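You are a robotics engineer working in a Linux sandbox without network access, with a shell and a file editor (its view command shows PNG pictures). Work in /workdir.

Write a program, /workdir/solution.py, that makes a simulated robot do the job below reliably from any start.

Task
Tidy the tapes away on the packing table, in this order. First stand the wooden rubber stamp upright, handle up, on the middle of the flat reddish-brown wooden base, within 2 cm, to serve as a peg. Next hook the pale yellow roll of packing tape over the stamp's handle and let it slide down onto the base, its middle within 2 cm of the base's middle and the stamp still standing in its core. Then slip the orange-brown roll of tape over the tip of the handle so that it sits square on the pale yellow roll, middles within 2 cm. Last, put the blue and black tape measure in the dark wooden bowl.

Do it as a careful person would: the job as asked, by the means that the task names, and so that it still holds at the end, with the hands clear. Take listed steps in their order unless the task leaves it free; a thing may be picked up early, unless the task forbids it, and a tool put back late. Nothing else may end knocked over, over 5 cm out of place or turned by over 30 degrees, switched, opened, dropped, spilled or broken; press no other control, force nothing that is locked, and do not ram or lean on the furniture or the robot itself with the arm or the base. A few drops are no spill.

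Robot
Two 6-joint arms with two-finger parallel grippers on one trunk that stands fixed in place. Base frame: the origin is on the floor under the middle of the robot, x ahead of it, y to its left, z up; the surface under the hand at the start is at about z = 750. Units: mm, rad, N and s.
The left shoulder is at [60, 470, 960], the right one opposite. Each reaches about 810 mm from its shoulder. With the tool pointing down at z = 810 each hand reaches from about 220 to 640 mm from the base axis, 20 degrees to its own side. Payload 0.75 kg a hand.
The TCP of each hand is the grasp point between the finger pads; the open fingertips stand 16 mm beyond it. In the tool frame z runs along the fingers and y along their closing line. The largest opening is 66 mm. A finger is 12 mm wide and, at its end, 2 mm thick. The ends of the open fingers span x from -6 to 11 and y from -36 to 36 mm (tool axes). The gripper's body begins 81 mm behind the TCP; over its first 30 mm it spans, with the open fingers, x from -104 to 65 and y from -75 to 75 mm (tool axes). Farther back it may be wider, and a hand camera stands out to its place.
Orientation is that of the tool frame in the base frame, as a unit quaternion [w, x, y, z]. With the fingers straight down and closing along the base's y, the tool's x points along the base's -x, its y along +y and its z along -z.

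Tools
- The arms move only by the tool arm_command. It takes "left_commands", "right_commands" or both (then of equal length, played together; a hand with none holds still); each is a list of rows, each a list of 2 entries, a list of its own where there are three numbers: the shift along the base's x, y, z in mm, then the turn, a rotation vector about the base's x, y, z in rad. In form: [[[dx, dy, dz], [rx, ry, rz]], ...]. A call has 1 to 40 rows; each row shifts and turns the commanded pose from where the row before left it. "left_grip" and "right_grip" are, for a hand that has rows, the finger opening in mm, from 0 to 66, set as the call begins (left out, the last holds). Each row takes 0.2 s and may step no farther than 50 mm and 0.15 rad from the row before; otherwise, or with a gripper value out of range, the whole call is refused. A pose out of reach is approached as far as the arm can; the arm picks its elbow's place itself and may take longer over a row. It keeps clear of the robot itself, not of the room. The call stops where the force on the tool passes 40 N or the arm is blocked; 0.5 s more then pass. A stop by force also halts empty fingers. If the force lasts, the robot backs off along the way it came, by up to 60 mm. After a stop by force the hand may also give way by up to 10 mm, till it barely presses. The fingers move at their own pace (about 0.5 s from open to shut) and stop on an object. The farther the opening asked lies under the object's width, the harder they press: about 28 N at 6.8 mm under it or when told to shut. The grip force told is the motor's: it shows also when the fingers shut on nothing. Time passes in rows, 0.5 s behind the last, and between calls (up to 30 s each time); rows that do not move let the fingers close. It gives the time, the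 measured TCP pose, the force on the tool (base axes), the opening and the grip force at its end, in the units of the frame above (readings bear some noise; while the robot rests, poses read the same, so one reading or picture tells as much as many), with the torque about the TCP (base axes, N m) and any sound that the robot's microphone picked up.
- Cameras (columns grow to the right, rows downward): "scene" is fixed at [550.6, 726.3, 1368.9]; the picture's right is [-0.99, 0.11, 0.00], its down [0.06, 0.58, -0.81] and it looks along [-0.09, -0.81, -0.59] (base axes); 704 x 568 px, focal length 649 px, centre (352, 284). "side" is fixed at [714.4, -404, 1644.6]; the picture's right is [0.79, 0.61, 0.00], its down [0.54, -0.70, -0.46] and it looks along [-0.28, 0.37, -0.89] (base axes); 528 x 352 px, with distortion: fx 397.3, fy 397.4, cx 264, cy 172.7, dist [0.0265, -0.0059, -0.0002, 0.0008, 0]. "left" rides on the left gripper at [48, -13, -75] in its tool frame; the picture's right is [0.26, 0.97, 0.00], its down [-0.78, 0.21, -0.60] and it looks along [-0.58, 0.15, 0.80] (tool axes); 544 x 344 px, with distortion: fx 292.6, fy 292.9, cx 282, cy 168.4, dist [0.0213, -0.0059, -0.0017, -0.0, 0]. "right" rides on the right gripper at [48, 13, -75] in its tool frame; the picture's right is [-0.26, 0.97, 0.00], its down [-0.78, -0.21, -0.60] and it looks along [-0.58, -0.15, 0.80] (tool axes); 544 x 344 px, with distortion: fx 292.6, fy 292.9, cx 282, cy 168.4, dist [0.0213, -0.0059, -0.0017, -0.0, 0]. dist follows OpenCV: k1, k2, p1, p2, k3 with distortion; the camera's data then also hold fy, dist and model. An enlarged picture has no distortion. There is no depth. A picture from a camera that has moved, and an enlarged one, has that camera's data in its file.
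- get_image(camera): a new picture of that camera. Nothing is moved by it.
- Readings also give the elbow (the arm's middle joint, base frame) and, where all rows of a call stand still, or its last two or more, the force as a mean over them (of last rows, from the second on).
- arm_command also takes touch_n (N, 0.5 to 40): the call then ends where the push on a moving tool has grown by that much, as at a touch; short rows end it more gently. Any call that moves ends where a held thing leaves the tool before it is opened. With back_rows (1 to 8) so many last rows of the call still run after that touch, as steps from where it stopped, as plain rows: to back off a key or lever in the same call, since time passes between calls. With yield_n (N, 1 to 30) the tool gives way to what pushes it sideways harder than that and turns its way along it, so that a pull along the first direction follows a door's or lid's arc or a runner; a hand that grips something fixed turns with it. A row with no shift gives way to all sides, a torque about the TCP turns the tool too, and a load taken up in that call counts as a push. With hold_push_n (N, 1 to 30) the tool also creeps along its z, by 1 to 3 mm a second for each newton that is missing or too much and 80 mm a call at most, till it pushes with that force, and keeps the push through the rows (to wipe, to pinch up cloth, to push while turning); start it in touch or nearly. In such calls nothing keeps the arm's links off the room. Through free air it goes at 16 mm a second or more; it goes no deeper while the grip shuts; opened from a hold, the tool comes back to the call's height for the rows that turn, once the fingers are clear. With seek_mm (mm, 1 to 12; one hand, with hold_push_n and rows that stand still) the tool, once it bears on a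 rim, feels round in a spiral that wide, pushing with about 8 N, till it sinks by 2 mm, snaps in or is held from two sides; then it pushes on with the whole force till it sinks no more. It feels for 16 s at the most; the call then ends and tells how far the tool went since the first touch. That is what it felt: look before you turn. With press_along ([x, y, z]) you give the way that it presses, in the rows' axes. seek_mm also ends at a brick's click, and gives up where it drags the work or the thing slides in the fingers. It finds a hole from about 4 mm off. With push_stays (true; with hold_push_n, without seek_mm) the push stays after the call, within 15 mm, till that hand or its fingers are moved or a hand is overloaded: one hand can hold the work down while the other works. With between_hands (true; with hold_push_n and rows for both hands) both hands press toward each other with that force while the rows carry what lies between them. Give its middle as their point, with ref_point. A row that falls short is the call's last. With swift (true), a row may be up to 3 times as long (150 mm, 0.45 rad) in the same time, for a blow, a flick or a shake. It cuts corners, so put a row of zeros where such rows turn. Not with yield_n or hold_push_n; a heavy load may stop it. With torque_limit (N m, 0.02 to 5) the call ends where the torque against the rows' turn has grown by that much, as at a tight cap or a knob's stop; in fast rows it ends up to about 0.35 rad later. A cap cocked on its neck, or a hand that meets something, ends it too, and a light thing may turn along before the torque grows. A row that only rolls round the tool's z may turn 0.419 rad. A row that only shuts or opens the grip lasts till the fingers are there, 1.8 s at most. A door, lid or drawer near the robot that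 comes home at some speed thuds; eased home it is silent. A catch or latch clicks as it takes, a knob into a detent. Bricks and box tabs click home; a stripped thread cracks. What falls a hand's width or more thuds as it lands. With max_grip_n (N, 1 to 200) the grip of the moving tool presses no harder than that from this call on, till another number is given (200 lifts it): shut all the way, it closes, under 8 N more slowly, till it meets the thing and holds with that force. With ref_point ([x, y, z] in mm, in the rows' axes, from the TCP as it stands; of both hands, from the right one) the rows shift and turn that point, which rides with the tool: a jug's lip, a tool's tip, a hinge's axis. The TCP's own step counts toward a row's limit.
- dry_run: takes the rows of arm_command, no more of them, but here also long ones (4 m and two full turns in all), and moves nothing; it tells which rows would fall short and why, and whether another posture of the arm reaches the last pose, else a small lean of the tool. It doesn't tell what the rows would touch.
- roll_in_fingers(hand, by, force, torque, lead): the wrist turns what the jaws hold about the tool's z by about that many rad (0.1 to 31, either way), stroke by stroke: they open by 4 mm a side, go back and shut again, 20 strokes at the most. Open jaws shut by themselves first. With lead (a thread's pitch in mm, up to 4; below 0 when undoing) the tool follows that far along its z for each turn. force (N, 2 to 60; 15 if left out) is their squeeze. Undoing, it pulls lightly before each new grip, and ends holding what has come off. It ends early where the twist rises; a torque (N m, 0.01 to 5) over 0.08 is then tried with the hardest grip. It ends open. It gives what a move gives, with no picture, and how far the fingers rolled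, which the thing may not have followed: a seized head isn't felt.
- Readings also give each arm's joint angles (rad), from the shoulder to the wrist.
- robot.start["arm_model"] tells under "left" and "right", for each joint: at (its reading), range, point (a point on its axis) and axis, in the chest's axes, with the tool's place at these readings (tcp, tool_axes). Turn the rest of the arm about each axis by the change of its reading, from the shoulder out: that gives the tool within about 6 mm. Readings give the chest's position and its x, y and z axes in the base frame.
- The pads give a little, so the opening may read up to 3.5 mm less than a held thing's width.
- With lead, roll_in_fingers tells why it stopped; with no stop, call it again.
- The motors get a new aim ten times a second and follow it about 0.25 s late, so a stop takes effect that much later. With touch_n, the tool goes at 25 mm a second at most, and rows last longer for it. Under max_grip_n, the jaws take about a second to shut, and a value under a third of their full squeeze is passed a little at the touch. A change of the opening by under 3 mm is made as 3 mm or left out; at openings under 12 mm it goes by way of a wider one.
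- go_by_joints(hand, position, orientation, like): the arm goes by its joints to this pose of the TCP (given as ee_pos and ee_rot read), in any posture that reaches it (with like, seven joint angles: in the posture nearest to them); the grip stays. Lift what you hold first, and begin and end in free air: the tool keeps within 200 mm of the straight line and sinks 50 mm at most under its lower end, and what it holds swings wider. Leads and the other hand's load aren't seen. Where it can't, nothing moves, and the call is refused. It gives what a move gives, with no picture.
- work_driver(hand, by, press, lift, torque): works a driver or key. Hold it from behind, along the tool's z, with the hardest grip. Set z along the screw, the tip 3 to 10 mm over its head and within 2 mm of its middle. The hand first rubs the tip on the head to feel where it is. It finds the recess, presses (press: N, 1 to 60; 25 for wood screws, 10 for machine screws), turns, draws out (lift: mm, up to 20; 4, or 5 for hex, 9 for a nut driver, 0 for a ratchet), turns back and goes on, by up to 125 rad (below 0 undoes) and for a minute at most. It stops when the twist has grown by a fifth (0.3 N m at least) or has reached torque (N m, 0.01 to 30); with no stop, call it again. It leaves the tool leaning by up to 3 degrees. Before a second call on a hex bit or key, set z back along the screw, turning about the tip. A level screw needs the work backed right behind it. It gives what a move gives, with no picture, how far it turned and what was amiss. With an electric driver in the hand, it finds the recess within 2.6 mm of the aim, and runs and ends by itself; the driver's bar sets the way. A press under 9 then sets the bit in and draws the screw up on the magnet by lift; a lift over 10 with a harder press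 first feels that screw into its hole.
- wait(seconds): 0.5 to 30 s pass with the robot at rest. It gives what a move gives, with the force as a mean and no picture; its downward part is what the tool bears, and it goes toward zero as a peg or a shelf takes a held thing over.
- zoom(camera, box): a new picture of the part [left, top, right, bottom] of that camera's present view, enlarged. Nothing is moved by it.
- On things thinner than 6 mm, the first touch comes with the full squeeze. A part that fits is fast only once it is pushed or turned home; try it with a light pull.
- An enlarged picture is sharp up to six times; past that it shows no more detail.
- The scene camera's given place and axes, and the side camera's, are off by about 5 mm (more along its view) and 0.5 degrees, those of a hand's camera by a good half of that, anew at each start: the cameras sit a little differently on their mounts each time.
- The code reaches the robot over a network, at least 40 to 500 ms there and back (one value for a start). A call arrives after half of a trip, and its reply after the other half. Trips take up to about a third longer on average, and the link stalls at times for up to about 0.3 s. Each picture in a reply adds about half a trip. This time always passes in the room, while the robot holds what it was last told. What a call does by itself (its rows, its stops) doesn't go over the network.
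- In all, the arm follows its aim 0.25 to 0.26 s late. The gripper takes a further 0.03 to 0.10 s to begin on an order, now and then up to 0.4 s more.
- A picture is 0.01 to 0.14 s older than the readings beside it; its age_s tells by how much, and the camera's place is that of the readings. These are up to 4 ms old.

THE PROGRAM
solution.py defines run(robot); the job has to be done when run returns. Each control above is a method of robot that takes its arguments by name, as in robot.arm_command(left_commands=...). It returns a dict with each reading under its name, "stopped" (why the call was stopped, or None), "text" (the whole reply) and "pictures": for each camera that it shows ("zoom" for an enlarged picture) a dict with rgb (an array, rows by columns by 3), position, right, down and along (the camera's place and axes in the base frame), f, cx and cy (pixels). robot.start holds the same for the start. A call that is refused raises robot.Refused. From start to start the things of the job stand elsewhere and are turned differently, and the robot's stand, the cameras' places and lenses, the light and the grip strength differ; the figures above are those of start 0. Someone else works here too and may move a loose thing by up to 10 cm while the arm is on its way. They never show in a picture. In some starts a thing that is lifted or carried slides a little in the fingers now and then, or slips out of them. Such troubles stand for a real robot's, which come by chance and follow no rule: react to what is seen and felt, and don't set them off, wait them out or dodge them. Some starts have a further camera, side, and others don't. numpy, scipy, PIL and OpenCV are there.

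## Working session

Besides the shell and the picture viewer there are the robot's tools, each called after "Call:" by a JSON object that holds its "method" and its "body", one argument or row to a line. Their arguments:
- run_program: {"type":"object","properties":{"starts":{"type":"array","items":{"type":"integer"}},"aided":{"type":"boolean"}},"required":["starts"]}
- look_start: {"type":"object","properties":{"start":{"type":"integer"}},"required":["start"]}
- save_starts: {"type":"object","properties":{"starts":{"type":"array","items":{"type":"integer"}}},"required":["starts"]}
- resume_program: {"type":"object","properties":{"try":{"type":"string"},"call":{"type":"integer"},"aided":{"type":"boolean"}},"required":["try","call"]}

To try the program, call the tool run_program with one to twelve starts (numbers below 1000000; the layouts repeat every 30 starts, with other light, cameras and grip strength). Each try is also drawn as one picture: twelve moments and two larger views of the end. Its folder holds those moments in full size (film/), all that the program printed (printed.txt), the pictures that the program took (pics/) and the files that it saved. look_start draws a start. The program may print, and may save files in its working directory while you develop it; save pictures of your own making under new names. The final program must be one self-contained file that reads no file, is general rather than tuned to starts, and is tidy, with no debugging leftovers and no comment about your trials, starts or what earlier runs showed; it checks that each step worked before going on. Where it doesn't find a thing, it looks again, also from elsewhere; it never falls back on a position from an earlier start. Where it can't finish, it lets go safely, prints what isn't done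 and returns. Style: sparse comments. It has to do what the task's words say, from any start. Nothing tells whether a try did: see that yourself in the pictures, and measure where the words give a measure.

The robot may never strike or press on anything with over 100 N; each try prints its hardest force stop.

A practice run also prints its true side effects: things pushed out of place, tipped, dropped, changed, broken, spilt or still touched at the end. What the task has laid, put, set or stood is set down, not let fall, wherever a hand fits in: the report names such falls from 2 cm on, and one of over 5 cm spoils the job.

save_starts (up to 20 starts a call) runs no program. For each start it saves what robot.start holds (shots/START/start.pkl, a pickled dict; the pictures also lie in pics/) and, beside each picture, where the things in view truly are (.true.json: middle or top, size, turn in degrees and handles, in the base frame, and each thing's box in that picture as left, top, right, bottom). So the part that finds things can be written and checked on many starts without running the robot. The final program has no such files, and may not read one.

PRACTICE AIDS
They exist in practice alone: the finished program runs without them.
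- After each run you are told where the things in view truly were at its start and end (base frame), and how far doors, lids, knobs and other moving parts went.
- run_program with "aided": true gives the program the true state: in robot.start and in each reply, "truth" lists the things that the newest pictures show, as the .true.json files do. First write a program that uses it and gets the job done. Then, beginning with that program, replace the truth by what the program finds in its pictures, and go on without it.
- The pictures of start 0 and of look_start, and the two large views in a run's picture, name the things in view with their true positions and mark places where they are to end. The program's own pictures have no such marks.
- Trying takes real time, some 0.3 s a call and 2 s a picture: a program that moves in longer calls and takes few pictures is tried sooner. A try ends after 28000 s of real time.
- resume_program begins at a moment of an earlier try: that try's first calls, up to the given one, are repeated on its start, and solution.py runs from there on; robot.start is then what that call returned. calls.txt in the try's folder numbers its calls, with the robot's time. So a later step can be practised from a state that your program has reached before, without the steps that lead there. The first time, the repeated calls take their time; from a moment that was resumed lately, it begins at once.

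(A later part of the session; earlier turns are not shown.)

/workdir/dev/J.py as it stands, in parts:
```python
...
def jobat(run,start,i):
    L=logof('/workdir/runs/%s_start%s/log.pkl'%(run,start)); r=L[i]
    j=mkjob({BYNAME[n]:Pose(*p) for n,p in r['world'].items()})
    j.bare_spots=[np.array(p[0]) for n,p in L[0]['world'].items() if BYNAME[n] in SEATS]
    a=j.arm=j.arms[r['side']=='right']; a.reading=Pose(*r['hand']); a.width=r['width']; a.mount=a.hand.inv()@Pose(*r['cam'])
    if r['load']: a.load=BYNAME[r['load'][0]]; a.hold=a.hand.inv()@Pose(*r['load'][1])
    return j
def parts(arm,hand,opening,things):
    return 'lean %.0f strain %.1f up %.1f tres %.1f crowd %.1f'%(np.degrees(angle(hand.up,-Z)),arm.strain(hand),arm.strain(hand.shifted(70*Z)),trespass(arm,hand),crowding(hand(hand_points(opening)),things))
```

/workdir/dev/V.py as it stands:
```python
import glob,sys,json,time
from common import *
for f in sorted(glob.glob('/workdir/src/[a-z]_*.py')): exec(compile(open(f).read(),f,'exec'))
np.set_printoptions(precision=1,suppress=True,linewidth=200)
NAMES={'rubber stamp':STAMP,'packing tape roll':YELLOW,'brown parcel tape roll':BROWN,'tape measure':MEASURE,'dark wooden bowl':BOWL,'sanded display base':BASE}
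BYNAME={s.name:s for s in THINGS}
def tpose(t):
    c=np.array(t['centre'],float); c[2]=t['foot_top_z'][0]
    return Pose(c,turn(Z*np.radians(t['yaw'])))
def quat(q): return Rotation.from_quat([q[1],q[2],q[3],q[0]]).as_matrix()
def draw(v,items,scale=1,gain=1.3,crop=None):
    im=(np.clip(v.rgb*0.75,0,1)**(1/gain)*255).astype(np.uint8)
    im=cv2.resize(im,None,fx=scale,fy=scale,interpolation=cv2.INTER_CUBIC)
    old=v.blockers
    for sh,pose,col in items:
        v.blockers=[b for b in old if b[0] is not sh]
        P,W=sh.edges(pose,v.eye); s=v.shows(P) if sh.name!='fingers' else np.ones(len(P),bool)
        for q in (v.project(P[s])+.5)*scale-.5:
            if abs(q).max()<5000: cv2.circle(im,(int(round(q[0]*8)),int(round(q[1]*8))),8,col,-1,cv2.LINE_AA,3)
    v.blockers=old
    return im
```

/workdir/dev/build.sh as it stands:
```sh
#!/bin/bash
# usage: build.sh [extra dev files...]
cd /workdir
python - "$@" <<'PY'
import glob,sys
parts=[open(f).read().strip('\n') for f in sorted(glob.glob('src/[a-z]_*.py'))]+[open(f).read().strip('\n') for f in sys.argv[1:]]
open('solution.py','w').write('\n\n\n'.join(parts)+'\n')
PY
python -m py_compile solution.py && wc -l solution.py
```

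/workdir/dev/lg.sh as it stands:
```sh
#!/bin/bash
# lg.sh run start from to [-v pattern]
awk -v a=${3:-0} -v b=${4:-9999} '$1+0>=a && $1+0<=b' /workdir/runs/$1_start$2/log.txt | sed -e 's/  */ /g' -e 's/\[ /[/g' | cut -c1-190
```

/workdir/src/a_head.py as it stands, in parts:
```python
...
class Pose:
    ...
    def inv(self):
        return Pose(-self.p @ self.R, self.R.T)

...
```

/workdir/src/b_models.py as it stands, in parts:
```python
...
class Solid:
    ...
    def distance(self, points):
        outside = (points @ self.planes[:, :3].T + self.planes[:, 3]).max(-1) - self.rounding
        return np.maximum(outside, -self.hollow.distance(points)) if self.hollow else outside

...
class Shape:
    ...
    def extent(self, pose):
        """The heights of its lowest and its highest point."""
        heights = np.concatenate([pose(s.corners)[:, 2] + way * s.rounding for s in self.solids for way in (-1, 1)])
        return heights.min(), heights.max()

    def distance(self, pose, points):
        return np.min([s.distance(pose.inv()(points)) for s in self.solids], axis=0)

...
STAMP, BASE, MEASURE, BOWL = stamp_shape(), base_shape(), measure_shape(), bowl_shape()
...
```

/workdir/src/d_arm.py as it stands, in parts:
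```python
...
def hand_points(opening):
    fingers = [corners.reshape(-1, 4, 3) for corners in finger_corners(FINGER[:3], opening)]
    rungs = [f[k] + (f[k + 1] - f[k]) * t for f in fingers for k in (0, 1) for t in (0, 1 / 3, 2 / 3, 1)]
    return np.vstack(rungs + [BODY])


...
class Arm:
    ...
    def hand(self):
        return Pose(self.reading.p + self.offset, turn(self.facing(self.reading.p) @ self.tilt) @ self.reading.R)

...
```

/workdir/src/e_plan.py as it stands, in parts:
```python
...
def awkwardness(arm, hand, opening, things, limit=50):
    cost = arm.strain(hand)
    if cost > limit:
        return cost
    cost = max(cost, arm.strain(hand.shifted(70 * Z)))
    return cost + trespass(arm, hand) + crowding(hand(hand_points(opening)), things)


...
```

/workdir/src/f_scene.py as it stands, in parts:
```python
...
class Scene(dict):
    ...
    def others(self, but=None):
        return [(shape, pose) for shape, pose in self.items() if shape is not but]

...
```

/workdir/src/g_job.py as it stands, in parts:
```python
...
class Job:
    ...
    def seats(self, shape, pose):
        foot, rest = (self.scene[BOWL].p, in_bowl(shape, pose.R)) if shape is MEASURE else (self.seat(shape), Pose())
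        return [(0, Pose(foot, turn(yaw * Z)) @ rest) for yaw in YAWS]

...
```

```bash
cd /workdir; cat src/f_*.py; cat dev/x_debug.py dev/x_drop.py dev/x_slip.py
```

```text
# ---------------------------------------------------------------- keeping track of the things

# What each thing is to rest on, and how far above that one's foot.
SEATS = {STAMP: (BASE, 20), YELLOW: (STAMP, 0), BROWN: (YELLOW, 48), MEASURE: (BOWL, 13)}
REGION = np.array([[200, -620], [780, 620]])
LIKELY, SURE = 0.48, 0.62


def stood(shape, pose, height, eye):
    """The fitted pose made upright and moved along the sight line till its foot is at this height."""
    middle = pose(shape.middle)
    ray = middle - eye
    pose = pose.turned(swing(pose.up, Z), middle)
    return pose.shifted(ray * (height - pose.p[2]) / ray[2])


class Scene(dict):
    """The poses of the things whose place is known. `slack` tells how far off each may be;
    those that are not `askew` stand upright at a known height and so serve as a spirit level."""

    def __init__(self, robot):
        super().__init__()
        self.robot, self.slack, self.askew, self.last_seen = robot, {}, set(), {}

    def __missing__(self, shape):
        raise Trouble(f'the {shape.name} has been lost from sight')

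    def put(self, shape, pose, slack, askew=False):
        self[shape], self.slack[shape], self.last_seen[shape] = pose, slack, pose.p
        self.askew = self.askew | {shape} if askew else self.askew - {shape}

    def others(self, but=None):
        return [(shape, pose) for shape, pose in self.items() if shape is not but]

    def hunt(self, view, shape, region, depth, tilt, least=LIKELY):
        """Search the region for the thing, standing or else fallen, and note where it is."""
        def cost(seen):
            strayed = apart(seen.pose.p, self.last_seen.get(shape, seen.pose.p))
            return np.clip((strayed - 130) / 2000, 0, 0.1) - seen.score

        support, height = SEATS.get(shape, (None, 0))
        places = [(TABLE, *region)]
        if support in self:
            seat = self[support].p
            places.append((seat[2] + height, seat - 40, seat + 40))
        options = [(0, None, None)]
        for height, low, high in places:
            for seen in search(view, shape, standing(shape, height), low, high, [50, 50, depth, tilt, tilt, 0.3]):
                if upright(seen.pose, 0.05 + 2 * tilt) and abs(seen.pose.p[2] - height) < 3 * depth:
                    pose = stood(shape, seen.pose, height, view.eye)
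                    options.append((cost(seen) - 0.05 * (height > TABLE), pose, False))
        if shape in TUMBLES and cheapest(options)[0] > -SURE:
            for height in TABLE, TABLE + 20:
                stances = standing(shape, height) + tumbled(shape, height)
                for seen in search(view, shape, stances, *region, [50, 50, 4 + depth, 0.15, 0.15, 0.3], keep=16):
                    if -8 < shape.extent(seen.pose)[0] - TABLE < 75:
                        options.append((cost(seen) + 0.08, seen.pose, True))
        score, pose, askew = cheapest(options)
        if -score > least:
            self.put(shape, pose, 12 if askew else 6, askew)
        return -score > least

    def survey(self, shapes, pictures=None):
        """Look for these things with the fixed cameras; tell which of them were not seen."""
        missing = list(shapes)
        for name in [name for name in ('scene', 'side') if name in self.robot.start['pictures']]:
            if missing:
                view = View((pictures or self.robot.get_image(camera=name)['pictures'])[name])
                for shape in list(missing):
                    view.blockers = [(other, pose, 1.0) for other, pose in self.others(shape)]
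                    if self.hunt(view, shape, REGION, 1, 0.005):
                        missing.remove(shape)
        return missing

    def unconfirmed(self):
        """The things that the scene camera should see, but does not, where they are thought to be."""
        view, missing = View(self.robot.get_image(camera='scene')['pictures']['scene']), []
        for shape, pose in self.items():
            view.blockers = [(other, at, 1.0) for other, at in self.others(shape)]
            if shape is not STAMP and view.share(shape, pose) > 0.25:
                middle = pose(shape.middle)
                options = search(view, shape, [pose], middle - 12, middle + 12, [6, 6, 2, 0.03, 0.03, 0.1], 4)
                if max([seen.match for seen in options], default=0) < LIKELY:
                    missing.append(shape)
        return missing

    def look(self, arm, *wanted):
        """Take a picture with the hand and correct by it the hand's pose, its load's and the things' near by."""
        arm.adopt(self.robot.get_image(camera=arm.side)['pictures'][arm.side])
        if arm.load:
            arm.inspect_load(self.others())
        near = {shape: self.recognise(arm, shape) for shape, pose in self.items()
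                if shape in wanted or apart(pose.p, arm.hand.p) < 220 and self.share(arm, shape) > 0.3}
        sure = {shape: seen for shape, seen in near.items() if seen.match > SURE}
        self.reconcile(arm, sure)
        found = {shape: self.recognise(arm, shape) for shape in sure}
        for shape in (shape for shape in wanted if shape not in sure):
            match = near[shape].match if shape in near else 0
            centre, span = (self[shape].p, 140) if shape in self else (arm.hand.p, 300)
            region = np.clip([centre[:2] - span, centre[:2] + span], *REGION)
            depth, tilt = 2 * np.sqrt(np.diag(arm.doubt)[2:4])
            view = arm.aimed(arm.hand, self.others(shape))
            if self.hunt(view, shape, region, 1 + depth, tilt, max(match, LIKELY)) or match > LIKELY:
                found[shape] = self.recognise(arm, shape)
        self.reconcile(arm, found)
        return found

    def share(self, arm, shape):
        return arm.aimed(arm.hand, self.others(shape)).share(shape, self[shape])

    def doubt(self, shape, slack, askew):
        if askew:
            return np.diag(np.square([slack + 2] * 3 + [0.1 + slack / 100] * 3))
        yaw = 0.03 if shape is BASE and slack < 20 else 0.3
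        return np.diag(np.square([slack, slack, 1, shape.tilt_doubt, shape.tilt_doubt, yaw]))

    def lever(self, arm, shape):
        """How a shift and a turn of the hand carry over to the thing as it is seen."""
        lever = np.eye(6)
        lever[:3, 3:] = np.cross(self[shape](shape.middle) - arm.hand.p, np.eye(3))
        return lever

    def recognise(self, arm, shape):
        """The best sighting of the thing about where the hand's camera should see it."""
        view, pose, lever = arm.aimed(arm.hand, self.others(shape)), self[shape], self.lever(arm, shape)
        own = self.doubt(shape, self.slack[shape], shape in self.askew)
        spread = np.sqrt(np.diag(lever @ arm.doubt @ lever.T + own))
        loose = np.r_[30, 30, 2 * spread[2:5], 0.2]
        middle, span = pose(shape.middle), 8 + 3 * spread[:2].max()
        options = [fit(view, shape, pose, loose)] + search(view, shape, [pose], middle - span, middle + span, loose, 4)
        best = max(options, key=lambda seen: seen.match).pose
        ray = best(shape.middle) - view.eye
        options += [fit(view, shape, best.shifted(k * spread[2] * ray / ray[2]), loose) for k in (-1.2, 0, 1.2)]
        return max(options, key=lambda seen: seen.match - apart(seen.pose.p, pose.p) / span / 20)

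    def reconcile(self, arm, found):
        """Share out what the sightings differ by between the hand's pose and the things' own."""
        knowledge, pull, terms = np.linalg.inv(arm.doubt), np.zeros(6), {}
        for shape, seen in found.items():
            differs, lever = twist(self[shape], seen.pose, shape.middle), self.lever(arm, shape)
            noise = seen.doubt + np.diag(np.square([0.7] * 3 + [0.006] * 3))
            askew = shape in self.askew
            for slack, askew in (self.slack[shape], askew), (100, askew), (100, True):
                own = self.doubt(shape, slack, askew)
                if differs @ np.linalg.solve(own + noise + lever @ arm.doubt @ lever.T, differs) < 25:
                    break
            weight = np.linalg.inv(own + noise)
            knowledge, pull = knowledge + lever.T @ weight @ lever, pull + lever.T @ weight @ differs
            terms[shape] = differs, lever, own @ weight, askew
        error = np.linalg.solve(knowledge, pull)
        arm.correct(-error, np.linalg.inv(knowledge))
        for shape, (differs, lever, gain, askew) in terms.items():
            change = gain @ (differs - lever @ error) * (1 if askew else [1, 1, 0, 0, 0, 1])
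            pose = self[shape].turned(turn(change[3:]), self[shape](shape.middle)).shifted(change[:3])
            self.put(shape, pose, 1.5, askew)
import pickle as _pk, traceback as _tb, time as _time
_NAMES={'rubber stamp':'stamp','packing tape roll':'yellow roll','brown parcel tape roll':'brown roll','tape measure':'tape measure','dark wooden bowl':'bowl','sanded display base':'base'}
_SPY=None
class _Spy:
    def __init__(s,robot):
        s._r=robot; s.start=robot.start; s.Refused=robot.Refused; s.n=0; s.out=open('log.txt','w'); s.truth={}; s.pics=[]; s.last=robot.start; s.pic=None; s.held=None; s.notes=[]
        s._truth(robot.start)
    def say(s,*a): print('%03d'%s.n,*a,file=s.out,flush=True)
    def _truth(s,r):
        for t in r.get('truth') or []:
            if t['name'] in _NAMES and 'centre' in t:
                n=_NAMES[t['name']]; old=s.truth.get(n); s.truth[n]=t
                if old and (np.linalg.norm(np.array(old['centre'])-t['centre'])>1.5 or abs(old['tilt']-t['tilt'])>1): s.say('TRUE',n[:5],[int(c) for c in t['centre']],'yaw',int(t['yaw']),'tilt',t['tilt'],'foot',int(t['foot_top_z'][0]))
    def __getattr__(s,name):
        f=getattr(s._r,name)
        def g(**k):
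            r=f(**k); s.n+=1
            if 't' in r: s.last=r
            if name=='arm_command':
                side='left' if 'left_commands' in k else 'right'; rows=np.array(k[side+'_commands'])
                s.say('mv',side[0],len(rows),rows[:,0].sum(0).round(0).astype(int),'->',np.array(r[side+'_ee_pos']),'F',np.round(r[side+'_force']).astype(int),'w',r[side+'_grip_width'],r['stopped'] or '',*[l for l in r['text'].split('\n') if 'sound' in l or 'heard' in l or 'short' in l])
            if r.get('pictures'): s.pic=list(r['pictures'].values())[0]
            s._truth(r)
            return r
        return g
def _wrap(cls,name,after=None,before=None,quiet=False):
    f=getattr(cls,name)
    def g(self,*a,**k):
        spy=_SPY; r=None
        if not quiet: spy.say(name.upper(),*[getattr(x,'name',getattr(x,'side','')) for x in a if hasattr(x,'name') or hasattr(x,'side')])
        pre=before(self,*a) if before else None
        try:
            r=f(self,*a,**k); return r
        except (Trouble,Stuck) as e:
            if not hasattr(e,'told'): spy.say('TROUBLE',e); e.told=1
            raise
        finally:
            if after: after(self,spy,r,pre,*a)
    setattr(cls,name,g)
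def _tup(p): return (p.p.copy(),p.R.copy())
def _state(sc,arm=None,*wanted):
    d=dict(world={s.name:_tup(p) for s,p in sc.items()},slack={s.name:v for s,v in sc.slack.items()},askew=[s.name for s in sc.askew])
    if isinstance(arm,Arm): d.update(side=arm.side,reading=_tup(arm.reading),offset=arm.offset.copy(),tilt=arm.tilt.copy(),doubt=arm.doubt.copy(),mount=_tup(arm.mount),mount_score=arm.mount_score,width=arm.width,load=arm.load and arm.load.name,hold=arm.load and _tup(arm.hold),wanted=[s.name for s in wanted])
    return d
def _after_look(sc,spy,found,pre,arm,*a):
    found=found or {}
    txt=' '.join('%s%s %.2f/%.2f/%.2f'%(s.name[:5],'~' if s in sc.askew else '',g.outline,g.colour,g.in_view) for s,g in found.items())
    miss=' '.join('NO-'+s.name[:5] for s in a if s not in found)
    spy.say('#%d'%len(spy.pics),txt,miss,'| dtilt',np.degrees(arm.tilt-pre['tilt']),'doff',arm.offset-pre['offset'])
    if arm.load:
        P=arm.hand@arm.hold; h=spy.held
        txt='load %s d %s tilt %.1f %.2f/%.2f/%.2f'%(arm.hold(arm.load.middle),arm.hold(arm.load.middle)-Pose(*pre['hold'])(arm.load.middle),np.degrees(angle(P.up,Z)),h.outline,h.colour,h.in_view)
        sup=SEATS[arm.load][0]
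        if set(pile_under(arm.load))&set(found) and sup in sc and sup.name in spy.truth and arm.load.name in spy.truth:
            est=P(arm.load.middle)-sc[sup](sup.middle); tru=np.array(spy.truth[arm.load.name]['centre'])-spy.truth[sup.name]['centre']
            txt+=' REL dist %.0f err %s true tilt %d'%(apart(est,0*Z),(est-tru)@turn(bearing(arm.hand.R[:,1])*Z),spy.truth[arm.load.name]['tilt'])
        spy.say(txt)
    spy.pics.append(dict(n=spy.n,pic=spy.pic,pre=pre,side=arm.side,cam=_tup(arm.hand@arm.mount),hand=_tup(arm.hand),width=arm.width,world={s.name:_tup(p) for s,p in sc.items()},found=[s.name for s in found],load=(arm.load.name,_tup(arm.hand@arm.hold)) if arm.load else None,truth=dict(spy.truth)))
def _world(sc): return ['%s%s %s'%(s.name[:5],'~%.0f'%np.degrees(angle(p.up,Z)) if s in sc.askew else '',p(s.middle).round(0).astype(int)) for s,p in sc.items()]
def _after_survey(sc,spy,r,pre,*a):
    spy.say('#%d world'%len(spy.pics),*_world(sc),'missing',[s.name for s in r or []])
    pic=a[1]['scene'] if len(a)>1 else spy.pic
    spy.pics.append(dict(n=spy.n,pic=pic,pre=pre,side=None,cam=_tup(Camera(pic).pose),hand=_tup(Pose()),width=None,world={s.name:_tup(p) for s,p in sc.items()},found=[s.name for s in a[0] if s not in (r or [])],load=None,truth=dict(spy.truth)))
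def _after_load(arm,spy,r,*a): spy.held=r
_wrap(Scene,'look',_after_look,_state,True); _wrap(Scene,'survey',_after_survey,_state,True); _wrap(Arm,'inspect_load',_after_load,None,True)
_wrap(Scene,'hunt',lambda sc,spy,r,pre,view,s,*a: spy.n and spy.say('hunt',s.name[:5],r,*[w for w in _world(sc) if w.startswith(s.name[:5])]),None,True)
_wrap(Job,'inspect',lambda job,spy,*a: spy.say('world',*_world(job.scene)))
for _n in ('pick','place','hook','recover','finish','stopovers'): _wrap(Job,_n)
_wrap(Job,'step',quiet=True); _wrap(Job,'find'); _wrap(Job,'withdraw')
_PATHS=[]
_between=Arm.between; _move=Arm.move
def _logged_move(arm,*hands,**k):
    a=arm.hand
    for b in hands:
        _PATHS.extend((_SPY.n+1,arm.side,_tup(p),arm.width) for p in arm.between(a,b)); a=b
    return _move(arm,*hands,**k)
Arm.move=_logged_move
_run=run
def run(robot):
    global _SPY
    np.set_printoptions(precision=1,suppress=True,linewidth=200)
    _SPY=spy=_Spy(robot); t0=_time.process_time()
    try: _run(spy)
    except Exception: spy.say(_tb.format_exc()); print('CRASH',_tb.format_exc().strip().split('\n')[-1][-150:])
    spy.say('cpu %.0f'%(_time.process_time()-t0))
    _pk.dump(spy.pics,open('log.pkl','wb')); _pk.dump(_PATHS,open('paths.pkl','wb'))
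_DROPPED=[]
_place=Job.place
def _dropping_place(job,arm,seats,pile=None):
    shape=arm.load
    if pile and shape.name[:5] in DROP and _DROPPED.count(shape)<1:
        _DROPPED.append(shape)
        rng=np.random.default_rng(int(abs(_SPY.start['left_ee_pos'][0])*10)+len(_DROPPED)+SEED)
        seat=best_seat(arm,arm.hold,arm.width,seats,job.scene.others())[1]
        goal=seat@arm.hold.inv(); t=rng.uniform(*WAY)
        path=arm.between(arm.hand,goal); P=path[int(t*(len(path)-1))]
        a=rng.uniform(0,6.28); tilt=rng.uniform(*TILT)
        P=Pose(P.p,turn(tilt*np.array([np.cos(a),np.sin(a),0]))@P.R)
        P.p[2]=headroom(arm,[P],job.scene.others(),60,rng.uniform(20,50))
        job.travel(arm,P); arm.load=None; arm.grip(arm.width+25); arm.move(arm.hand.shifted(15*Z)); arm.grip(0); arm.load=shape
        _SPY.say('DROP',shape.name,'t %.2f tilt %.2f'%(t,tilt))
        raise Trouble('dropped '+shape.name)
    return _place(job,arm,seats,pile)
Job.place=_dropping_place
DROP=('stamp','yello','brown','tape '); WAY=(0,0.7); TILT=(0.3,0.7); SEED=1
def _run(robot):
    job=Job(robot); sc=job.scene; bad=set(); out=[]; lifts=0
    for shape in [YELLOW]*3+[STAMP]*3+[YELLOW]*2+[BROWN]*4+[MEASURE]*2:
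        if shape in bad or shape not in sc: continue
        pose=sc[shape]
        try:
            if not job.pick(shape,job.seats(shape,pose)): continue
            arm=job.arm; lifts+=1; h=arm.hand; here=Pose(flat((h@arm.hold).p)+TABLE*Z,(h@arm.hold).R)
            arm.move(h.shifted((100 if shape in ROLLS else 60)*Z)); arm.move(arm.hand.shifted(110*unit(flat(sc[BASE].p-h.p))+20*Z))
            job.travel(arm,h,15); arm.lower(h.shifted(-34*Z),pace=10)
            sc.put(shape,here,6); arm.load=None; arm.grip(arm.width+9); arm.move(arm.hand.shifted(55*Z))
        except Trouble as e:
            arm=job.arm; p=arm.hand.p
            job.recover(); robot.get_image(camera='scene'); t=_SPY.truth[shape.name]
            out.append('%s z%.0f tilt %d moved %.0f%s'%(shape.name[:5],p[2],t['tilt'],apart(np.array(t['centre']),pose.p),'' if 'left the tool' in str(e) else ' ?'))
            c=np.array(t['centre'],float); c[2]=TABLE
            if t['tilt']>8 and t['tilt']<172: bad.add(shape); sc.pop(shape,None)
            else: sc.put(shape,Pose(c,turn(np.radians(t['yaw'])*Z)),8)
    print(lifts,'lifts:','; '.join(out))
```

```bash
cd /workdir; cat src/g_*.py
```

```text
# ---------------------------------------------------------------- the job

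STEPS = {STAMP: 'stand the stamp on the base', YELLOW: 'hook the yellow roll over the stamp',
         BROWN: 'set the brown roll on the yellow one', MEASURE: 'put the tape measure in the bowl'}
LOOKOUTS = (260, 400), (260, 280), (260, 160), (260, 20), (400, 80), (420, 240), (420, 420)
SEAT_ROOM = lathe([(r, z) for r in (15, 35, 52) for z in (10, 35, 70)], 24)


class Stuck(Exception):
    pass


def pile_under(shape):
    return [SEATS[shape][0]] + pile_under(SEATS[shape][0]) if shape in SEATS else []


class Job:
    def __init__(self, robot):
        self.scene, self.troubles = Scene(robot), (Trouble, robot.Refused)
        self.arms = [Arm(robot, side, self.scene.last_seen) for side in ('left', 'right')]
        self.arm, self.setbacks, self.checked = self.arms[0], 0, False
        self.searches, self.last_views = {}, {}
        self.scene.survey(THINGS, robot.start['pictures'])
        self.bare_spots = [pose.p for shape, pose in self.scene.items() if shape in SEATS]

    # -- what is to be done

    def carrier(self):
        return next((arm for arm in self.arms if arm.load), None)

    def seat(self, shape):
        support, height = SEATS[shape]
        return self.scene.last_seen[support] + height * Z

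    def done(self, shape):
        if any(thing not in self.scene for thing in [shape] + pile_under(shape)):
            return False
        pose, seat = self.scene[shape], self.seat(shape)
        if shape is MEASURE:
            return apart(pose(shape.middle), seat) < 30 and pose(shape.middle)[2] < seat[2] + 50
        centred = apart(pose.p, seat) < (11 if shape is STAMP else 14)
        if shape is STAMP and YELLOW in self.scene and apart(self.scene[YELLOW].p, pose.p) < 14:
            centred = max(apart(self.scene[YELLOW].p, seat), apart(pose.p, seat)) < 17
        return centred and upright(pose, 0.1) and abs(pose.p[2] - seat[2]) < 8

    def errand(self):
        """The thing to move next, and whether it may go to its seat or has to make way."""
        for i, shape in enumerate(SEATS):
            if not self.done(shape):
                crowd = [other for other in list(SEATS)[i:] if other in self.scene
                         and other.distance(self.scene[other], SEAT_ROOM + self.seat(shape)).min() < 2]
                if set(crowd) <= {shape}:
                    return shape, True
                return max(crowd, key=lambda other: other.extent(self.scene[other])[0] + 8 * (other in ROLLS)), False
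        return None, False

    def seats(self, shape, pose):
        foot, rest = (self.scene[BOWL].p, in_bowl(shape, pose.R)) if shape is MEASURE else (self.seat(shape), Pose())
        return [(0, Pose(foot, turn(yaw * Z)) @ rest) for yaw in YAWS]

    def stopovers(self, shape, pose):
        """Free places on the table for the thing, each with the cost of taking it on from there."""
        things = self.scene.others(shape)
        spots = [(np.hypot(x, y) / 40, np.array([max(spot[0] + x, 300), spot[1] + y, TABLE]))
                 for spot in self.bare_spots or [pose.p] for x in (-40, 0, 40) for y in (-80, -40, 0, 40, 80)]
        spots = sorted(((cost + crowding(SEAT_ROOM + spot + 5 * Z, things, 45) + apart(spot, pose.p) / 150, spot)
                        for cost, spot in spots), key=lambda option: option[0])
        towards = cheapest([(cost + apart(spot, self.seat(shape)) / 40, spot) for cost, spot in spots])[1]
        turns = [turn(yaw * Z) for yaw in YAWS[::2]]
        if not upright(pose, 1.0):
            turns += [R @ pose.R for R in turns]
        options = []
        for spot in spots[0][1], towards:
            for stop in (resting(shape, R, spot) for R in turns):
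                onward = best_grasp(self.arms, shape, stop, self.seats(shape, stop), things)[0]
                options.append((onward / 2, stop))
        return options

    # -- moving about

    def travel(self, arm, goal, margin=110):
        self.arm, start = arm, arm.hand
        unknown = len(self.scene) + bool(arm.load) < len(THINGS)
        height = headroom(arm, [start] + arm.between(start, goal), self.scene.others(), margin, 28 + 60 * unknown)
        if start.p[2] < height - 8:
            arm.move(start.shifted((height - start.p[2]) * Z))
        over = goal.shifted(max(height - goal.p[2], 0) * Z)
        path = arm.between(arm.hand, over)
        worst = max(path, key=partial(trespass, arm))
        if trespass(arm, worst) > max(trespass(arm, start), trespass(arm, over)) + 2:
            arm.move(worst.shifted(60 * unit(flat(arm.shoulder - worst.p))))
        arm.move(over)
        arm.settle(over, within=6, tries=1)
        if over.p[2] > goal.p[2] + 3:
            arm.move(goal)

    def park(self, *arms):
        for arm in arms:
            if np.linalg.norm(arm.hand.p - arm.home.p) > 50:
                self.travel(arm, arm.home)

    def take_turn(self, arm):
        self.park(*(other for other in self.arms if other is not arm))

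    def view(self, arm, hand, above, shapes):
        self.travel(arm, viewpoint(arm, hand, shapes, self.scene, above))

    def check(self, arm, *shapes):
        """Look at the things; forget those that should be in plain view and are not."""
        shares = {shape: self.scene.share(arm, shape) for shape in shapes}
        found = self.scene.look(arm, *(shape for shape in shapes if shares[shape] > 0.18))
        for shape in shapes:
            if shape in found:
                self.searches.pop(shape, None)
            elif shares[shape] > 0.28:
                del self.scene[shape]

    def confirm(self, arm, shape, within):
        """Go on only if the thing is still where it was."""
        before = self.scene[shape]
        self.check(arm, shape)
        if np.linalg.norm(twist(before, self.scene[shape], shape.middle)[:3]) > within:
            raise Trouble(f'the {shape.name} is not where it was')

    def find(self, shape):
        """Look for a thing in ever more thorough ways. After a false find, go on with the next way."""
        def from_here():
            return shape in self.scene.look(self.arm, shape)

        def from_afar():
            self.park(*self.arms)
            return not self.scene.survey([shape])

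        def from_above(arm, spot):
            self.take_turn(arm)
            self.travel(arm, Pose(spot, tool(bearing(spot - arm.shoulder) / 2)))
            return from_here()

        def underneath():
            for roll in BROWN, YELLOW:
                if shape is STAMP and roll in self.scene and apart(self.scene[roll].p, last) < 80 and not self.carrier():
                    self.carry(roll, to_seat=False)
            return from_above(*spots[0])

        last = self.scene.last_seen.get(shape, 600 * X + 200 * Y)
        spots = [(arm, np.array([x, y * np.sign(arm.shoulder[1]), 990])) for arm in self.arms for x, y in LOOKOUTS]
        spots.sort(key=lambda option: apart(option[1] + 120 * X, last))
        ways = [partial(from_above, *spot) for spot in spots]
        ways = [from_here, ways[0], from_afar, ways[1], underneath] + ways[2:]
        if not any(way() for way in self.searches.setdefault(shape, iter(2 * ways))):
            raise Stuck(f'the {shape.name} is nowhere to be seen')

    # -- handling

    def pick(self, shape, seats):
        """Take the thing so that it can go to one of the seats; False if no grasp will do."""
        scene = self.scene
        _, arm, grasp = best_grasp(self.arms, shape, scene[shape], seats, scene.others(shape))
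        if not grasp:
            return False
        self.take_turn(arm)
        arm.grip(OPEN)
        hand = scene[shape] @ grasp.hand
        self.view(arm, hand, 85, [shape])
        self.confirm(arm, shape, 35)
        pose = scene[shape]
        grasp = best_grasp([arm], shape, pose, seats, scene.others(shape), hand)[2]
        if not grasp:
            raise Trouble(f'the {shape.name} lies otherwise than it seemed')
        entry = pose.R @ grasp.entry
        hand = (pose @ grasp.hand).shifted(entry)
        back = pose.up if shape in ROLLS else unit(Z - hand.R[:, 1] * hand.R[2, 1])
        back = back * (np.max((pose(shape.corners) - hand.p) @ back) + 30)
        arm.grip(grasp.opening)
        self.travel(arm, hand.shifted(back), margin=15)
        self.confirm(arm, shape, 12)
        hand = hand.shifted(twist(pose, scene[shape], shape.middle)[:3])
        arm.settle(hand.shifted(back), within=5)
        if arm.lower(hand, pace=15) > 9:
            raise Trouble(f'the fingers came down on something at the {shape.name}')
        if entry.any():
            arm.move(hand.shifted(-entry), pace=8)
        arm.settle(hand.shifted(-entry), within=3, tries=1)
        arm.grip(0)
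        if abs(arm.width - grasp.width) > 6:
            raise Trouble(f'the fingers did not close on the {shape.name}')
        hold = arm.hand.inv() @ scene.pop(shape)
        # Closing draws the thing between the pads, and turns a roll square to them.
        drawn = (grasp.hand.inv()(shape.middle) - hold(shape.middle)) * (X + Y if shape in ROLLS else Y)
        arm.load, arm.hold, self.setbacks = shape, hold.shifted(drawn), 0
        arm.move(arm.hand.shifted(30 * Z), pace=15)
        scene.look(arm)
        return True

    def hook(self, arm, seat):
        """Bring the roll down tilted. Its low side passes the stamp's block with room to spare and
        then closes in on it, which leaves the high side the whole play of the core."""
        def goal(along, ahead, height, tip):
            foot = self.scene[STAMP].p + ahead * along + height * Z
            return Pose(foot, seat.R).turned(turn(tip * np.cross(Z, along)), foot + 31 * along) @ arm.hold.inv()

        finger = unit(flat((seat @ arm.hold.inv()).p - seat.p))
        ends = [way * unit(flat(self.scene[STAMP].R[:, 0])) for way in (1, -1)]
        along = min(ends, key=lambda end: arm.strain(goal(end, 0, 8, 0.25)) + 8 * max(-end @ finger, 0) ** 2)
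        if arm.lower(goal(along, 4, 32, 0.25), pace=15) > 9:
            raise Trouble('the yellow roll came down on the handle')
        before = self.scene[STAMP]
        self.scene.look(arm, STAMP)
        if apart(before.p, self.scene[STAMP].p) > 10 or not upright(self.scene[STAMP]):
            raise Trouble('the stamp has been pushed aside')
        arm.settle(goal(along, 4, 28, 0.25), within=3)
        arm.lower(goal(along, 4, 8, 0.25), pace=8)
        arm.settle(goal(along, 4, 8, 0.25), within=3, tries=1)
        arm.move(goal(along, -2, 8, 0.25), goal(along, -4, 6, 0), pace=8)
        return Pose(self.scene[STAMP].p - 2 * along, seat.R)

    def place(self, arm, seats, support=None):
        """Set the load down on one of the seats, which go with the support; False if none can be reached."""
        shape, scene = arm.load, self.scene
        seat = best_seat(arm, arm.hold, arm.width, seats, scene.others())[1]
        if not seat:
            return False
        # The arm gives a little outward as it sets a thing down.
        seat = seat.shifted(2.5 * unit(flat(arm.shoulder - seat.p)) * (shape is not YELLOW))
        anchor = support and scene[support]

        def goal(height):
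            moved = scene[support].p - anchor.p if support else 0
            return seat.shifted(moved + height * Z) @ arm.hold.inv()

        if support:
            self.view(arm, goal(0), 40, [support])
            self.confirm(arm, support, 30)
        over = headroom(arm, [goal(0)], scene.others(), 15, 18) - goal(0).p[2]
        self.travel(arm, goal(over), margin=15 if support else 110)
        if support:
            self.confirm(arm, support, 12)
        else:
            scene.look(arm)
        arm.settle(goal(over), within=4)
        if support is STAMP:
            seat, anchor = self.hook(arm, seat), scene[STAMP]
        else:
            if arm.lower(goal(10), pace=12) > 9:
                raise Trouble(f'the {shape.name} came down on something')
            scene.look(arm)
            arm.settle(goal(10), within=3, tries=1)
        for depth in 6, 11, 16:
            if arm.lower(goal(-depth), pace=8) > 4:
                break
        short = arm.hand.p[2] - goal(0).p[2]
        if short > (15 if shape is MEASURE else 9):
            raise Trouble(f'the {shape.name} did not go all the way down')
        hand = arm.hand
        scene.put(shape, Pose(flat((hand @ arm.hold).p) + seat.p * Z, seat.R), 6, shape is MEASURE or not upright(seat))
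        arm.load = None
        arm.grip(arm.width + 9)
        arm.move(arm.hand.shifted(55 * Z), pace=12)
        self.last_views[shape] = arm, hand
        self.inspect(shape)
        return True

    def inspect(self, shape):
        arm, hand = self.last_views[shape]
        shapes = [thing for thing in [shape] + pile_under(shape)
                  if thing in self.scene and apart(self.scene[thing].p, hand.p) < 100]
        self.take_turn(arm)
        arm.grip(OPEN)
        self.view(arm, hand, 70, shapes)
        self.check(arm, *shapes[:2])

    def recover(self):
        arm = self.arm
        if arm.load and arm.width < SHUT:
            self.scene.last_seen[arm.load], arm.load = arm.hand.p, None
        if not arm.load and arm.width < OPEN - 2:
            arm.grip(arm.width + 12)
        low = headroom(arm, [arm.hand], self.scene.others(), 30, 40) - arm.hand.p[2]
        if low > 5:
            arm.move(arm.hand.shifted(low * Z), pace=15)

    def carry(self, shape, to_seat):
        """Take the thing to its seat, or else to a free place from which it can go on later."""
        scene, stops = self.scene, None
        if not self.carrier():
            pose = scene[shape]
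            if not (to_seat and (shape not in ROLLS or upright(pose, 0.4)) and self.pick(shape, self.seats(shape, pose))):
                stops = self.stopovers(shape, pose)
                if not self.pick(shape, stops):
                    del scene[shape]
                    raise Trouble(f'the {shape.name} cannot be grasped as it seems to lie')
        arm = self.carrier()
        self.take_turn(arm)
        held = arm.hand @ arm.hold
        # With a roll held far aslant, the camera would look past its seat.
        to_seat &= arm.load is shape and self.setbacks < 4 and (shape not in ROLLS or angle(arm.hold.up, -Z) < 0.85)
        if not (to_seat and self.place(arm, self.seats(shape, held), SEATS[shape][0])
                or self.place(arm, stops or self.stopovers(arm.load, held))):
            raise Stuck(f'there is no place for the {arm.load.name}')

    def withdraw(self):
        """Set down what is still held, at worst on what lies below, and take the hands away."""
        with suppress(*self.troubles):
            self.recover()
        for arm in self.arms:
            with suppress(*self.troubles):
                if arm.load:
                    self.place(arm, self.stopovers(arm.load, arm.hand @ arm.hold))
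            with suppress(*self.troubles):
                while arm.load and arm.lower(arm.hand.shifted(-12 * Z), pace=8) < 5:
                    pass
            with suppress(*self.troubles):
                self.arm, arm.load = arm, None
                self.recover()
                self.park(arm)

    # -- the whole

    def step(self):
        """Make one move toward the end; True once there is none left to make."""
        for shape in THINGS:
            if shape not in self.scene and all(arm.load is not shape for arm in self.arms):
                self.find(shape)
        shape, clear = self.errand()
        if not shape:
            return self.finish()
        self.checked = False
        self.carry(shape, clear)
        return False

    def finish(self):
        """With the hands clear, let a fixed camera check all; where it doubts, look closely once more."""
        self.park(*self.arms)
        if self.checked:
            return True
        self.checked = True
        doubtful = {MEASURE if shape in (MEASURE, BOWL) else BROWN for shape in self.scene.unconfirmed()}
        for shape in doubtful & set(self.last_views):
            self.inspect(shape)
        return not doubtful

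    def work(self):
        troubled = False
        for _ in range(40):
            try:
                if troubled:
                    self.recover()
                troubled = False
                if self.step():
                    return
            except self.troubles as trouble:
                print(f'Trying again: {trouble}.')
                troubled, self.setbacks = True, self.setbacks + 1
        raise Stuck('too much has gone wrong')


def run(robot):
    job = Job(robot)
    try:
        job.work()
    except Stuck as reason:
        print(f'Giving up: {reason}.')
        job.withdraw()
    left = [step for shape, step in STEPS.items() if not job.done(shape)]
    print('Not done: ' + '; '.join(left) + '.' if left else 'All done.')
```

```bash
cd /workdir/dev; cat J.py t19.py; ./lg.sh 018 7 185 215 | cut -c1-220
```

```text
from V import *
class Fake:
    class Refused(Exception): pass
    start={'pictures':{}}
def mkarm(side,sc):
    a=Arm.__new__(Arm); a.side=side; a.shoulder=np.array([60,470 if side=='left' else -470,960.]); a.links=np.array([306,300,200.]); a.places=sc.last_seen
    a.home=Pose(a.shoulder+[230,20*np.sign(a.shoulder[1]),90],DOWN); a.reading=a.home; a.offset=np.zeros(3); a.tilt=np.zeros(3); a.load=a.hold=None; a.width=66
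    a.mount=Pose([48,-13 if side=='left' else 13,-75]); return a
def mkjob(world):
    j=Job.__new__(Job); j.scene=sc=Scene(Fake())
    for s,p in world.items(): sc.put(s,p,1.5,not upright(p,.05))
    j.arms=[mkarm(s,sc) for s in ('left','right')]; j.bare_spots=[p.p for s,p in world.items() if s in SEATS]; j.setbacks=0
    return j
def jobat(run,start,i):
    L=logof('/workdir/runs/%s_start%s/log.pkl'%(run,start)); r=L[i]
    j=mkjob({BYNAME[n]:Pose(*p) for n,p in r['world'].items()})
    j.bare_spots=[np.array(p[0]) for n,p in L[0]['world'].items() if BYNAME[n] in SEATS]
    a=j.arm=j.arms[r['side']=='right']; a.reading=Pose(*r['hand']); a.width=r['width']; a.mount=a.hand.inv()@Pose(*r['cam'])
    if r['load']: a.load=BYNAME[r['load'][0]]; a.hold=a.hand.inv()@Pose(*r['load'][1])
    return j
def parts(arm,hand,opening,things):
    return 'lean %.0f strain %.1f up %.1f tres %.1f crowd %.1f'%(np.degrees(angle(hand.up,-Z)),arm.strain(hand),arm.strain(hand.shifted(70*Z)),trespass(arm,hand),crowding(hand(hand_points(opening)),things))
from J import *
j=jobat('017',7,16); a=j.arm; th=j.scene.others()
o=sorted([(awkwardness(a,s@a.hold.inv(),22,th),parts(a,s@a.hold.inv(),22,th)) for c,s in j.seats(YELLOW,a.hand@a.hold)])
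for x in o[:4]: print('%.1f'%x[0],x[1])
j=jobat('017',9,6); a=j.arm; th=j.scene.others(STAMP); P=j.scene[STAMP]; print(P.p,P.up,STAMP.extent(P))
G=sorted([(g.cost+awkwardness(a,P@g.hand,g.opening,th),i,g) for i,g in enumerate(grasps(STAMP,P,1))])
for c,_,g in G[:6]:
    o=sorted([(awkwardness(a,s@g.hand,39,th),parts(a,s@g.hand,39,th)) for c,s in j.seats(STAMP,P)])
    print('%.1f'%c,parts(a,P@g.hand,g.opening,th),'| %.1f'%o[0][0],o[0][1])
185 mv l 31 [-93 49 101] -> [255. 277.9 986.5] F [-8 7 -6] w 11.9 
186 hunt tape False
186 #43 NO-tape | dtilt [0. 0. 0.] doff [0. 0. 0.]
187 mv l 13 [30 210 61] -> [285.7 485.6 1047.7] F [-9 -2 -7] w 11.9 
188 hunt tape True tape ~90 [366 164 764]
188 #44 world base [478 22 760] bowl [595 181 778] stamp [476 22 809] yello [476 21 794] brown [473 24 842] tape ~90 [366 164 764] missing []
188 PICK tape measure
188 STOPOVERS tape measure
188 PICK tape measure
189 mv l 3 [0 0 0] -> [287. 486.1 1049.3] F [-1 0 4] w 65.9 
190 mv l 34 [115 -304 -142] -> [399.2 185.6 905. ] F [-12 10 0] w 65.9 
191 mv l 4 [0 2 -56] -> [401.8 184.3 852.1] F [2 -1 6] w 65.9 
192 #45 tape ~ 0.71/0.95/1.00 | dtilt [0.2 0.2 -0.3] doff [-0.9 1.4 -2.7]
193 mv l 3 [0 0 0] -> [401.3 184.5 851.4] F [2 -1 6] w 65.9 
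194 mv l 6 [-73 -44 -5] -> [327.5 144.1 833. ] F [10 -12 -5] w 65.9 
195 mv l 2 [-4 4 -31] -> [325.1 143.6 817.9] F [2 -3 6] w 65.9 
196 #46 tape ~ 0.90/0.84/0.50 | dtilt [0.3 -1.3 -0.4] doff [1.2 0.8 0.6]
197 mv l 6 [-1 -6 -42] -> [321.5 142.5 772.5] F [-6 9 5] w 65.9 
198 mv l 5 [19 5 2] -> [339.8 145.6 773.8] F [-10 11 3] w 65.9 
198 TRUE tape [363, 165, 766] yaw 28 tilt 90 foot 750
199 mv l 3 [0 0 0] -> [340.1 145.6 773.8] F [-4 4 6] w 63.0 
200 mv l 5 [4 -5 46] -> [340.4 146.5 798.8] F [0 1 -13] w 61.9 
200 TRUE tape [365, 166, 786] yaw 34 tilt 92 foot 761
201 #47 | dtilt [0. 0. 0.] doff [0. 0. 0.]
201 load [27.6 0.6 9.9] d [4.8 -0.7 4.4] tilt 99.1 0.80/0.86/0.58
201 PLACE left bowl
201 PLACE left
201 TROUBLE there is no place for the tape measure
201 WITHDRAW
201 RECOVER
202 mv l 6 [-1 1 43] -> [341.2 146.5 842.7] F [0 0 -14] w 61.9 
202 TRUE tape [366, 166, 830] yaw 34 tilt 92 foot 805
202 STOPOVERS tape measure
202 PLACE left
203 mv l 6 [-1 2 83] -> [343.1 144.2 924.9] F [0 0 -12] w 61.9 
203 TRUE tape [367, 162, 912] yaw 34 tilt 92 foot 886
204 mv l 27 [21 69 -4] -> [365.1 210.4 926.7] F [13 -12 -4] w 61.9 
204 TRUE tape [344, 231, 917] yaw 152 tilt 85 foot 893
205 mv l 7 [0 2 -121] -> [364.8 212.7 821.3] F [2 -2 4] w 61.9 
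205 TRUE tape [344, 233, 811] yaw 153 tilt 87 foot 787
206 #48 | dtilt [0. 0. 0.] doff [0. 0. 0.]
206 load [27.5 0.6 10.3] d [-0. 0.1 0.4] tilt 99.6 0.81/0.74/0.58
207 mv l 5 [1 -2 -28] -> [366.3 210.7 794.1] F [3 -1 3] w 61.9 
207 TRUE tape [346, 232, 783] yaw 153 tilt 87 foot 757
208 #49 | dtilt [0. 0. 0.] doff [0. 0. 0.]
208 load [27.6 0.6 10.3] d [0.1 -0. 0. ] tilt 99.4 0.81/0.73/0.58
209 mv l 5 [0 0 -16] -> [366.7 210.7 779.8] F [4 -2 6] w 61.6 
209 TRUE tape [347, 232, 771] yaw 152 tilt 87 foot 750
210 mv l 3 [4 -2 -5] -> [367.3 209.9 775.1] F [-6 5 10] w 61.6 
210 TRUE tape [348, 231, 768] yaw 151 tilt 87 foot 750
211 mv l 3 [-2 0 -7] -> [368.8 209.3 772. ] F [-7 7 15] w 61.6 
211 TRUE tape [348, 232, 766] yaw 151 tilt 90 foot 750
212 mv l 2 [2 -1 4] -> [368.9 209.3 772. ] F [-5 6 12] w 61.2 
213 mv l 3 [0 0 0] -> [368.3 209.5 769.5] F [-3 3 5] w 65.9 
214 mv l 8 [3 -4 70] -> [369. 208.8 823.4] F [2 0 -9] w 65.9 
214 INSPECT tape measure
215 mv l 3 [0 0 0] -> [369. 208.5 823.8] F [0 1 -9] w 65.9 
```

```bash
cd /workdir/dev; export OMP_NUM_THREADS=1; nproc; ./build.sh dev/x_debug.py; cat t2.py; time python t2.py 0 40 2>&1 | tail -45 | cut -c1-200
```

```text
1
1487 solution.py
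from V import *
import time,json
class R: pass
worst=0
for s in range(int(sys.argv[1]),int(sys.argv[2])):
    st=pickle.load(open('/workdir/shots/%d/start.pkl'%s,'rb')); r=R(); r.start=st
    t0=time.time(); sc=Scene(r); miss=sc.survey(THINGS,st['pictures'])
    T=json.load(open(glob.glob('/workdir/shots/%d/pics/*scene.true.json'%s)[0])); T=T if isinstance(T,list) else T.get('things',T)
    T={NAMES[t['name']]:t for t in T if t['name'] in NAMES and 'centre' in t}
    e={k.name:apart(sc[k](k.middle),np.array(T[k]['centre'])) for k in sc if k in T}
    if miss or sc.askew or max(e.values())>22: print(s,[m.name for m in miss],[m.name for m in sc.askew],e)
    worst=max(worst,time.time()-t0)
print('worst time',worst)
Still running in the background as job /tmp/bash_jobs.1000/a52fb120a17e (pid 5219).
```

```bash
cat /tmp/bash_jobs.1000/a52fb120a17e/stdout | tail -20; cat /tmp/bash_jobs.1000/a52fb120a17e/stderr; cd /workdir/dev; cat V.py | head -30
cat > t21.py <<'E'
from J import *
j=jobat('018',7,47); a=j.arm; th=j.scene.others()
held=a.hand@a.hold
S=j.seats(MEASURE,held)
print('seat',S[0][1].p-j.scene[BOWL].p, MEASURE.extent(S[0][1]))
o=sorted([(awkwardness(a,s@a.hold.inv(),a.width+9,th),parts(a,s@a.hold.inv(),a.width+9,th)) for c,s in S])
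for x in o[:4]: print('%.1f'%x[0],x[1])
s=S[0][1]; h=s@a.hold.inv()
for op in (62,66,71): print(op, BOWL.distance(j.scene[BOWL],h(hand_points(op))).min())
E
OMP_NUM_THREADS=1 python t21.py
```

```text
from V import *
import time,json
class R: pass
worst=0
for s in range(int(sys.argv[1]),int(sys.argv[2])):
    st=pickle.load(open('/workdir/shots/%d/start.pkl'%s,'rb')); r=R(); r.start=st
    t0=time.time(); sc=Scene(r); miss=sc.survey(THINGS,st['pictures'])
    T=json.load(open(glob.glob('/workdir/shots/%d/pics/*scene.true.json'%s)[0])); T=T if isinstance(T,list) else T.get('things',T)
    T={NAMES[t['name']]:t for t in T if t['name'] in NAMES and 'centre' in t}
    e={k.name:apart(sc[k](k.middle),np.array(T[k]['centre'])) for k in sc if k in T}
    if miss or sc.askew or max(e.values())>22: print(s,[m.name for m in miss],[m.name for m in sc.askew],e)
    worst=max(worst,time.time()-t0)
print('worst time',worst)
8 [] [] {'base': np.float64(12.65579860941062), 'stamp': np.float64(24.293502039330757), 'yellow roll': np.float64(16.992635403175445), 'brown roll': np.float64(8.881478625636738), 'tape measure': np.
9 [] [] {'base': np.float64(16.84029455290625), 'bowl': np.float64(21.380337230324912), 'stamp': np.float64(14.956072998976707), 'yellow roll': np.float64(15.517256116958311), 'brown roll': np.float64
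10 [] ['tape measure'] {'base': np.float64(9.993859591350716), 'bowl': np.float64(7.894569187560726), 'stamp': np.float64(13.302331874074888), 'yellow roll': np.float64(12.223575366172359), 'brown rol
12 [] [] {'base': np.float64(18.812139993981393), 'bowl': np.float64(17.172107781612482), 'stamp': np.float64(22.283884305564378), 'yellow roll': np.float64(19.127587857333697), 'brown roll': np.float
32 [] [] {'base': np.float64(14.909946455474962), 'bowl': np.float64(19.58626718221563), 'stamp': np.float64(9.405743724957977), 'yellow roll': np.float64(10.6042953545845), 'brown roll': np.float64(2
33 [] [] {'base': np.float64(2.0377129051136706), 'bowl': np.float64(3.044268359643772), 'stamp': np.float64(4.803045694084189), 'yellow roll': np.float64(3.9852805659653803), 'brown roll': np.float64
worst time 53.386618852615356

real	10m8.298s
user	10m18.112s
sys	0m14.909s
import glob,sys,json,time
from common import *
for f in sorted(glob.glob('/workdir/src/[a-z]_*.py')): exec(compile(open(f).read(),f,'exec'))
np.set_printoptions(precision=1,suppress=True,linewidth=200)
NAMES={'rubber stamp':STAMP,'packing tape roll':YELLOW,'brown parcel tape roll':BROWN,'tape measure':MEASURE,'dark wooden bowl':BOWL,'sanded display base':BASE}
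BYNAME={s.name:s for s in THINGS}
def tpose(t):
    c=np.array(t['centre'],float); c[2]=t['foot_top_z'][0]
    return Pose(c,turn(Z*np.radians(t['yaw'])))
def quat(q): return Rotation.from_quat([q[1],q[2],q[3],q[0]]).as_matrix()
def draw(v,items,scale=1,gain=1.3,crop=None):
    im=(np.clip(v.rgb*0.75,0,1)**(1/gain)*255).astype(np.uint8)
    im=cv2.resize(im,None,fx=scale,fy=scale,interpolation=cv2.INTER_CUBIC)
    old=v.blockers
    for sh,pose,col in items:
        v.blockers=[b for b in old if b[0] is not sh]
        P,W=sh.edges(pose,v.eye); s=v.shows(P) if sh.name!='fingers' else np.ones(len(P),bool)
        for q in (v.project(P[s])+.5)*scale-.5:
            if abs(q).max()<5000: cv2.circle(im,(int(round(q[0]*8)),int(round(q[1]*8))),8,col,-1,cv2.LINE_AA,3)
    v.blockers=old
    return im
seat [-11.4  23.2  42.9] (np.float64(763.3146372542753), np.float64(815.8266795571186))
29.8 lean 3 strain 1.8 up 2.7 tres 1.6 crowd 25.5
29.8 lean 3 strain 2.9 up 4.4 tres 0.0 crowd 25.4
30.3 lean 3 strain 1.7 up 3.2 tres 1.7 crowd 25.4
32.2 lean 3 strain 3.2 up 6.0 tres 0.8 crowd 25.4
62 -2.026305174001216
66 -2.026305174001216
71 -2.0770197028579958
```

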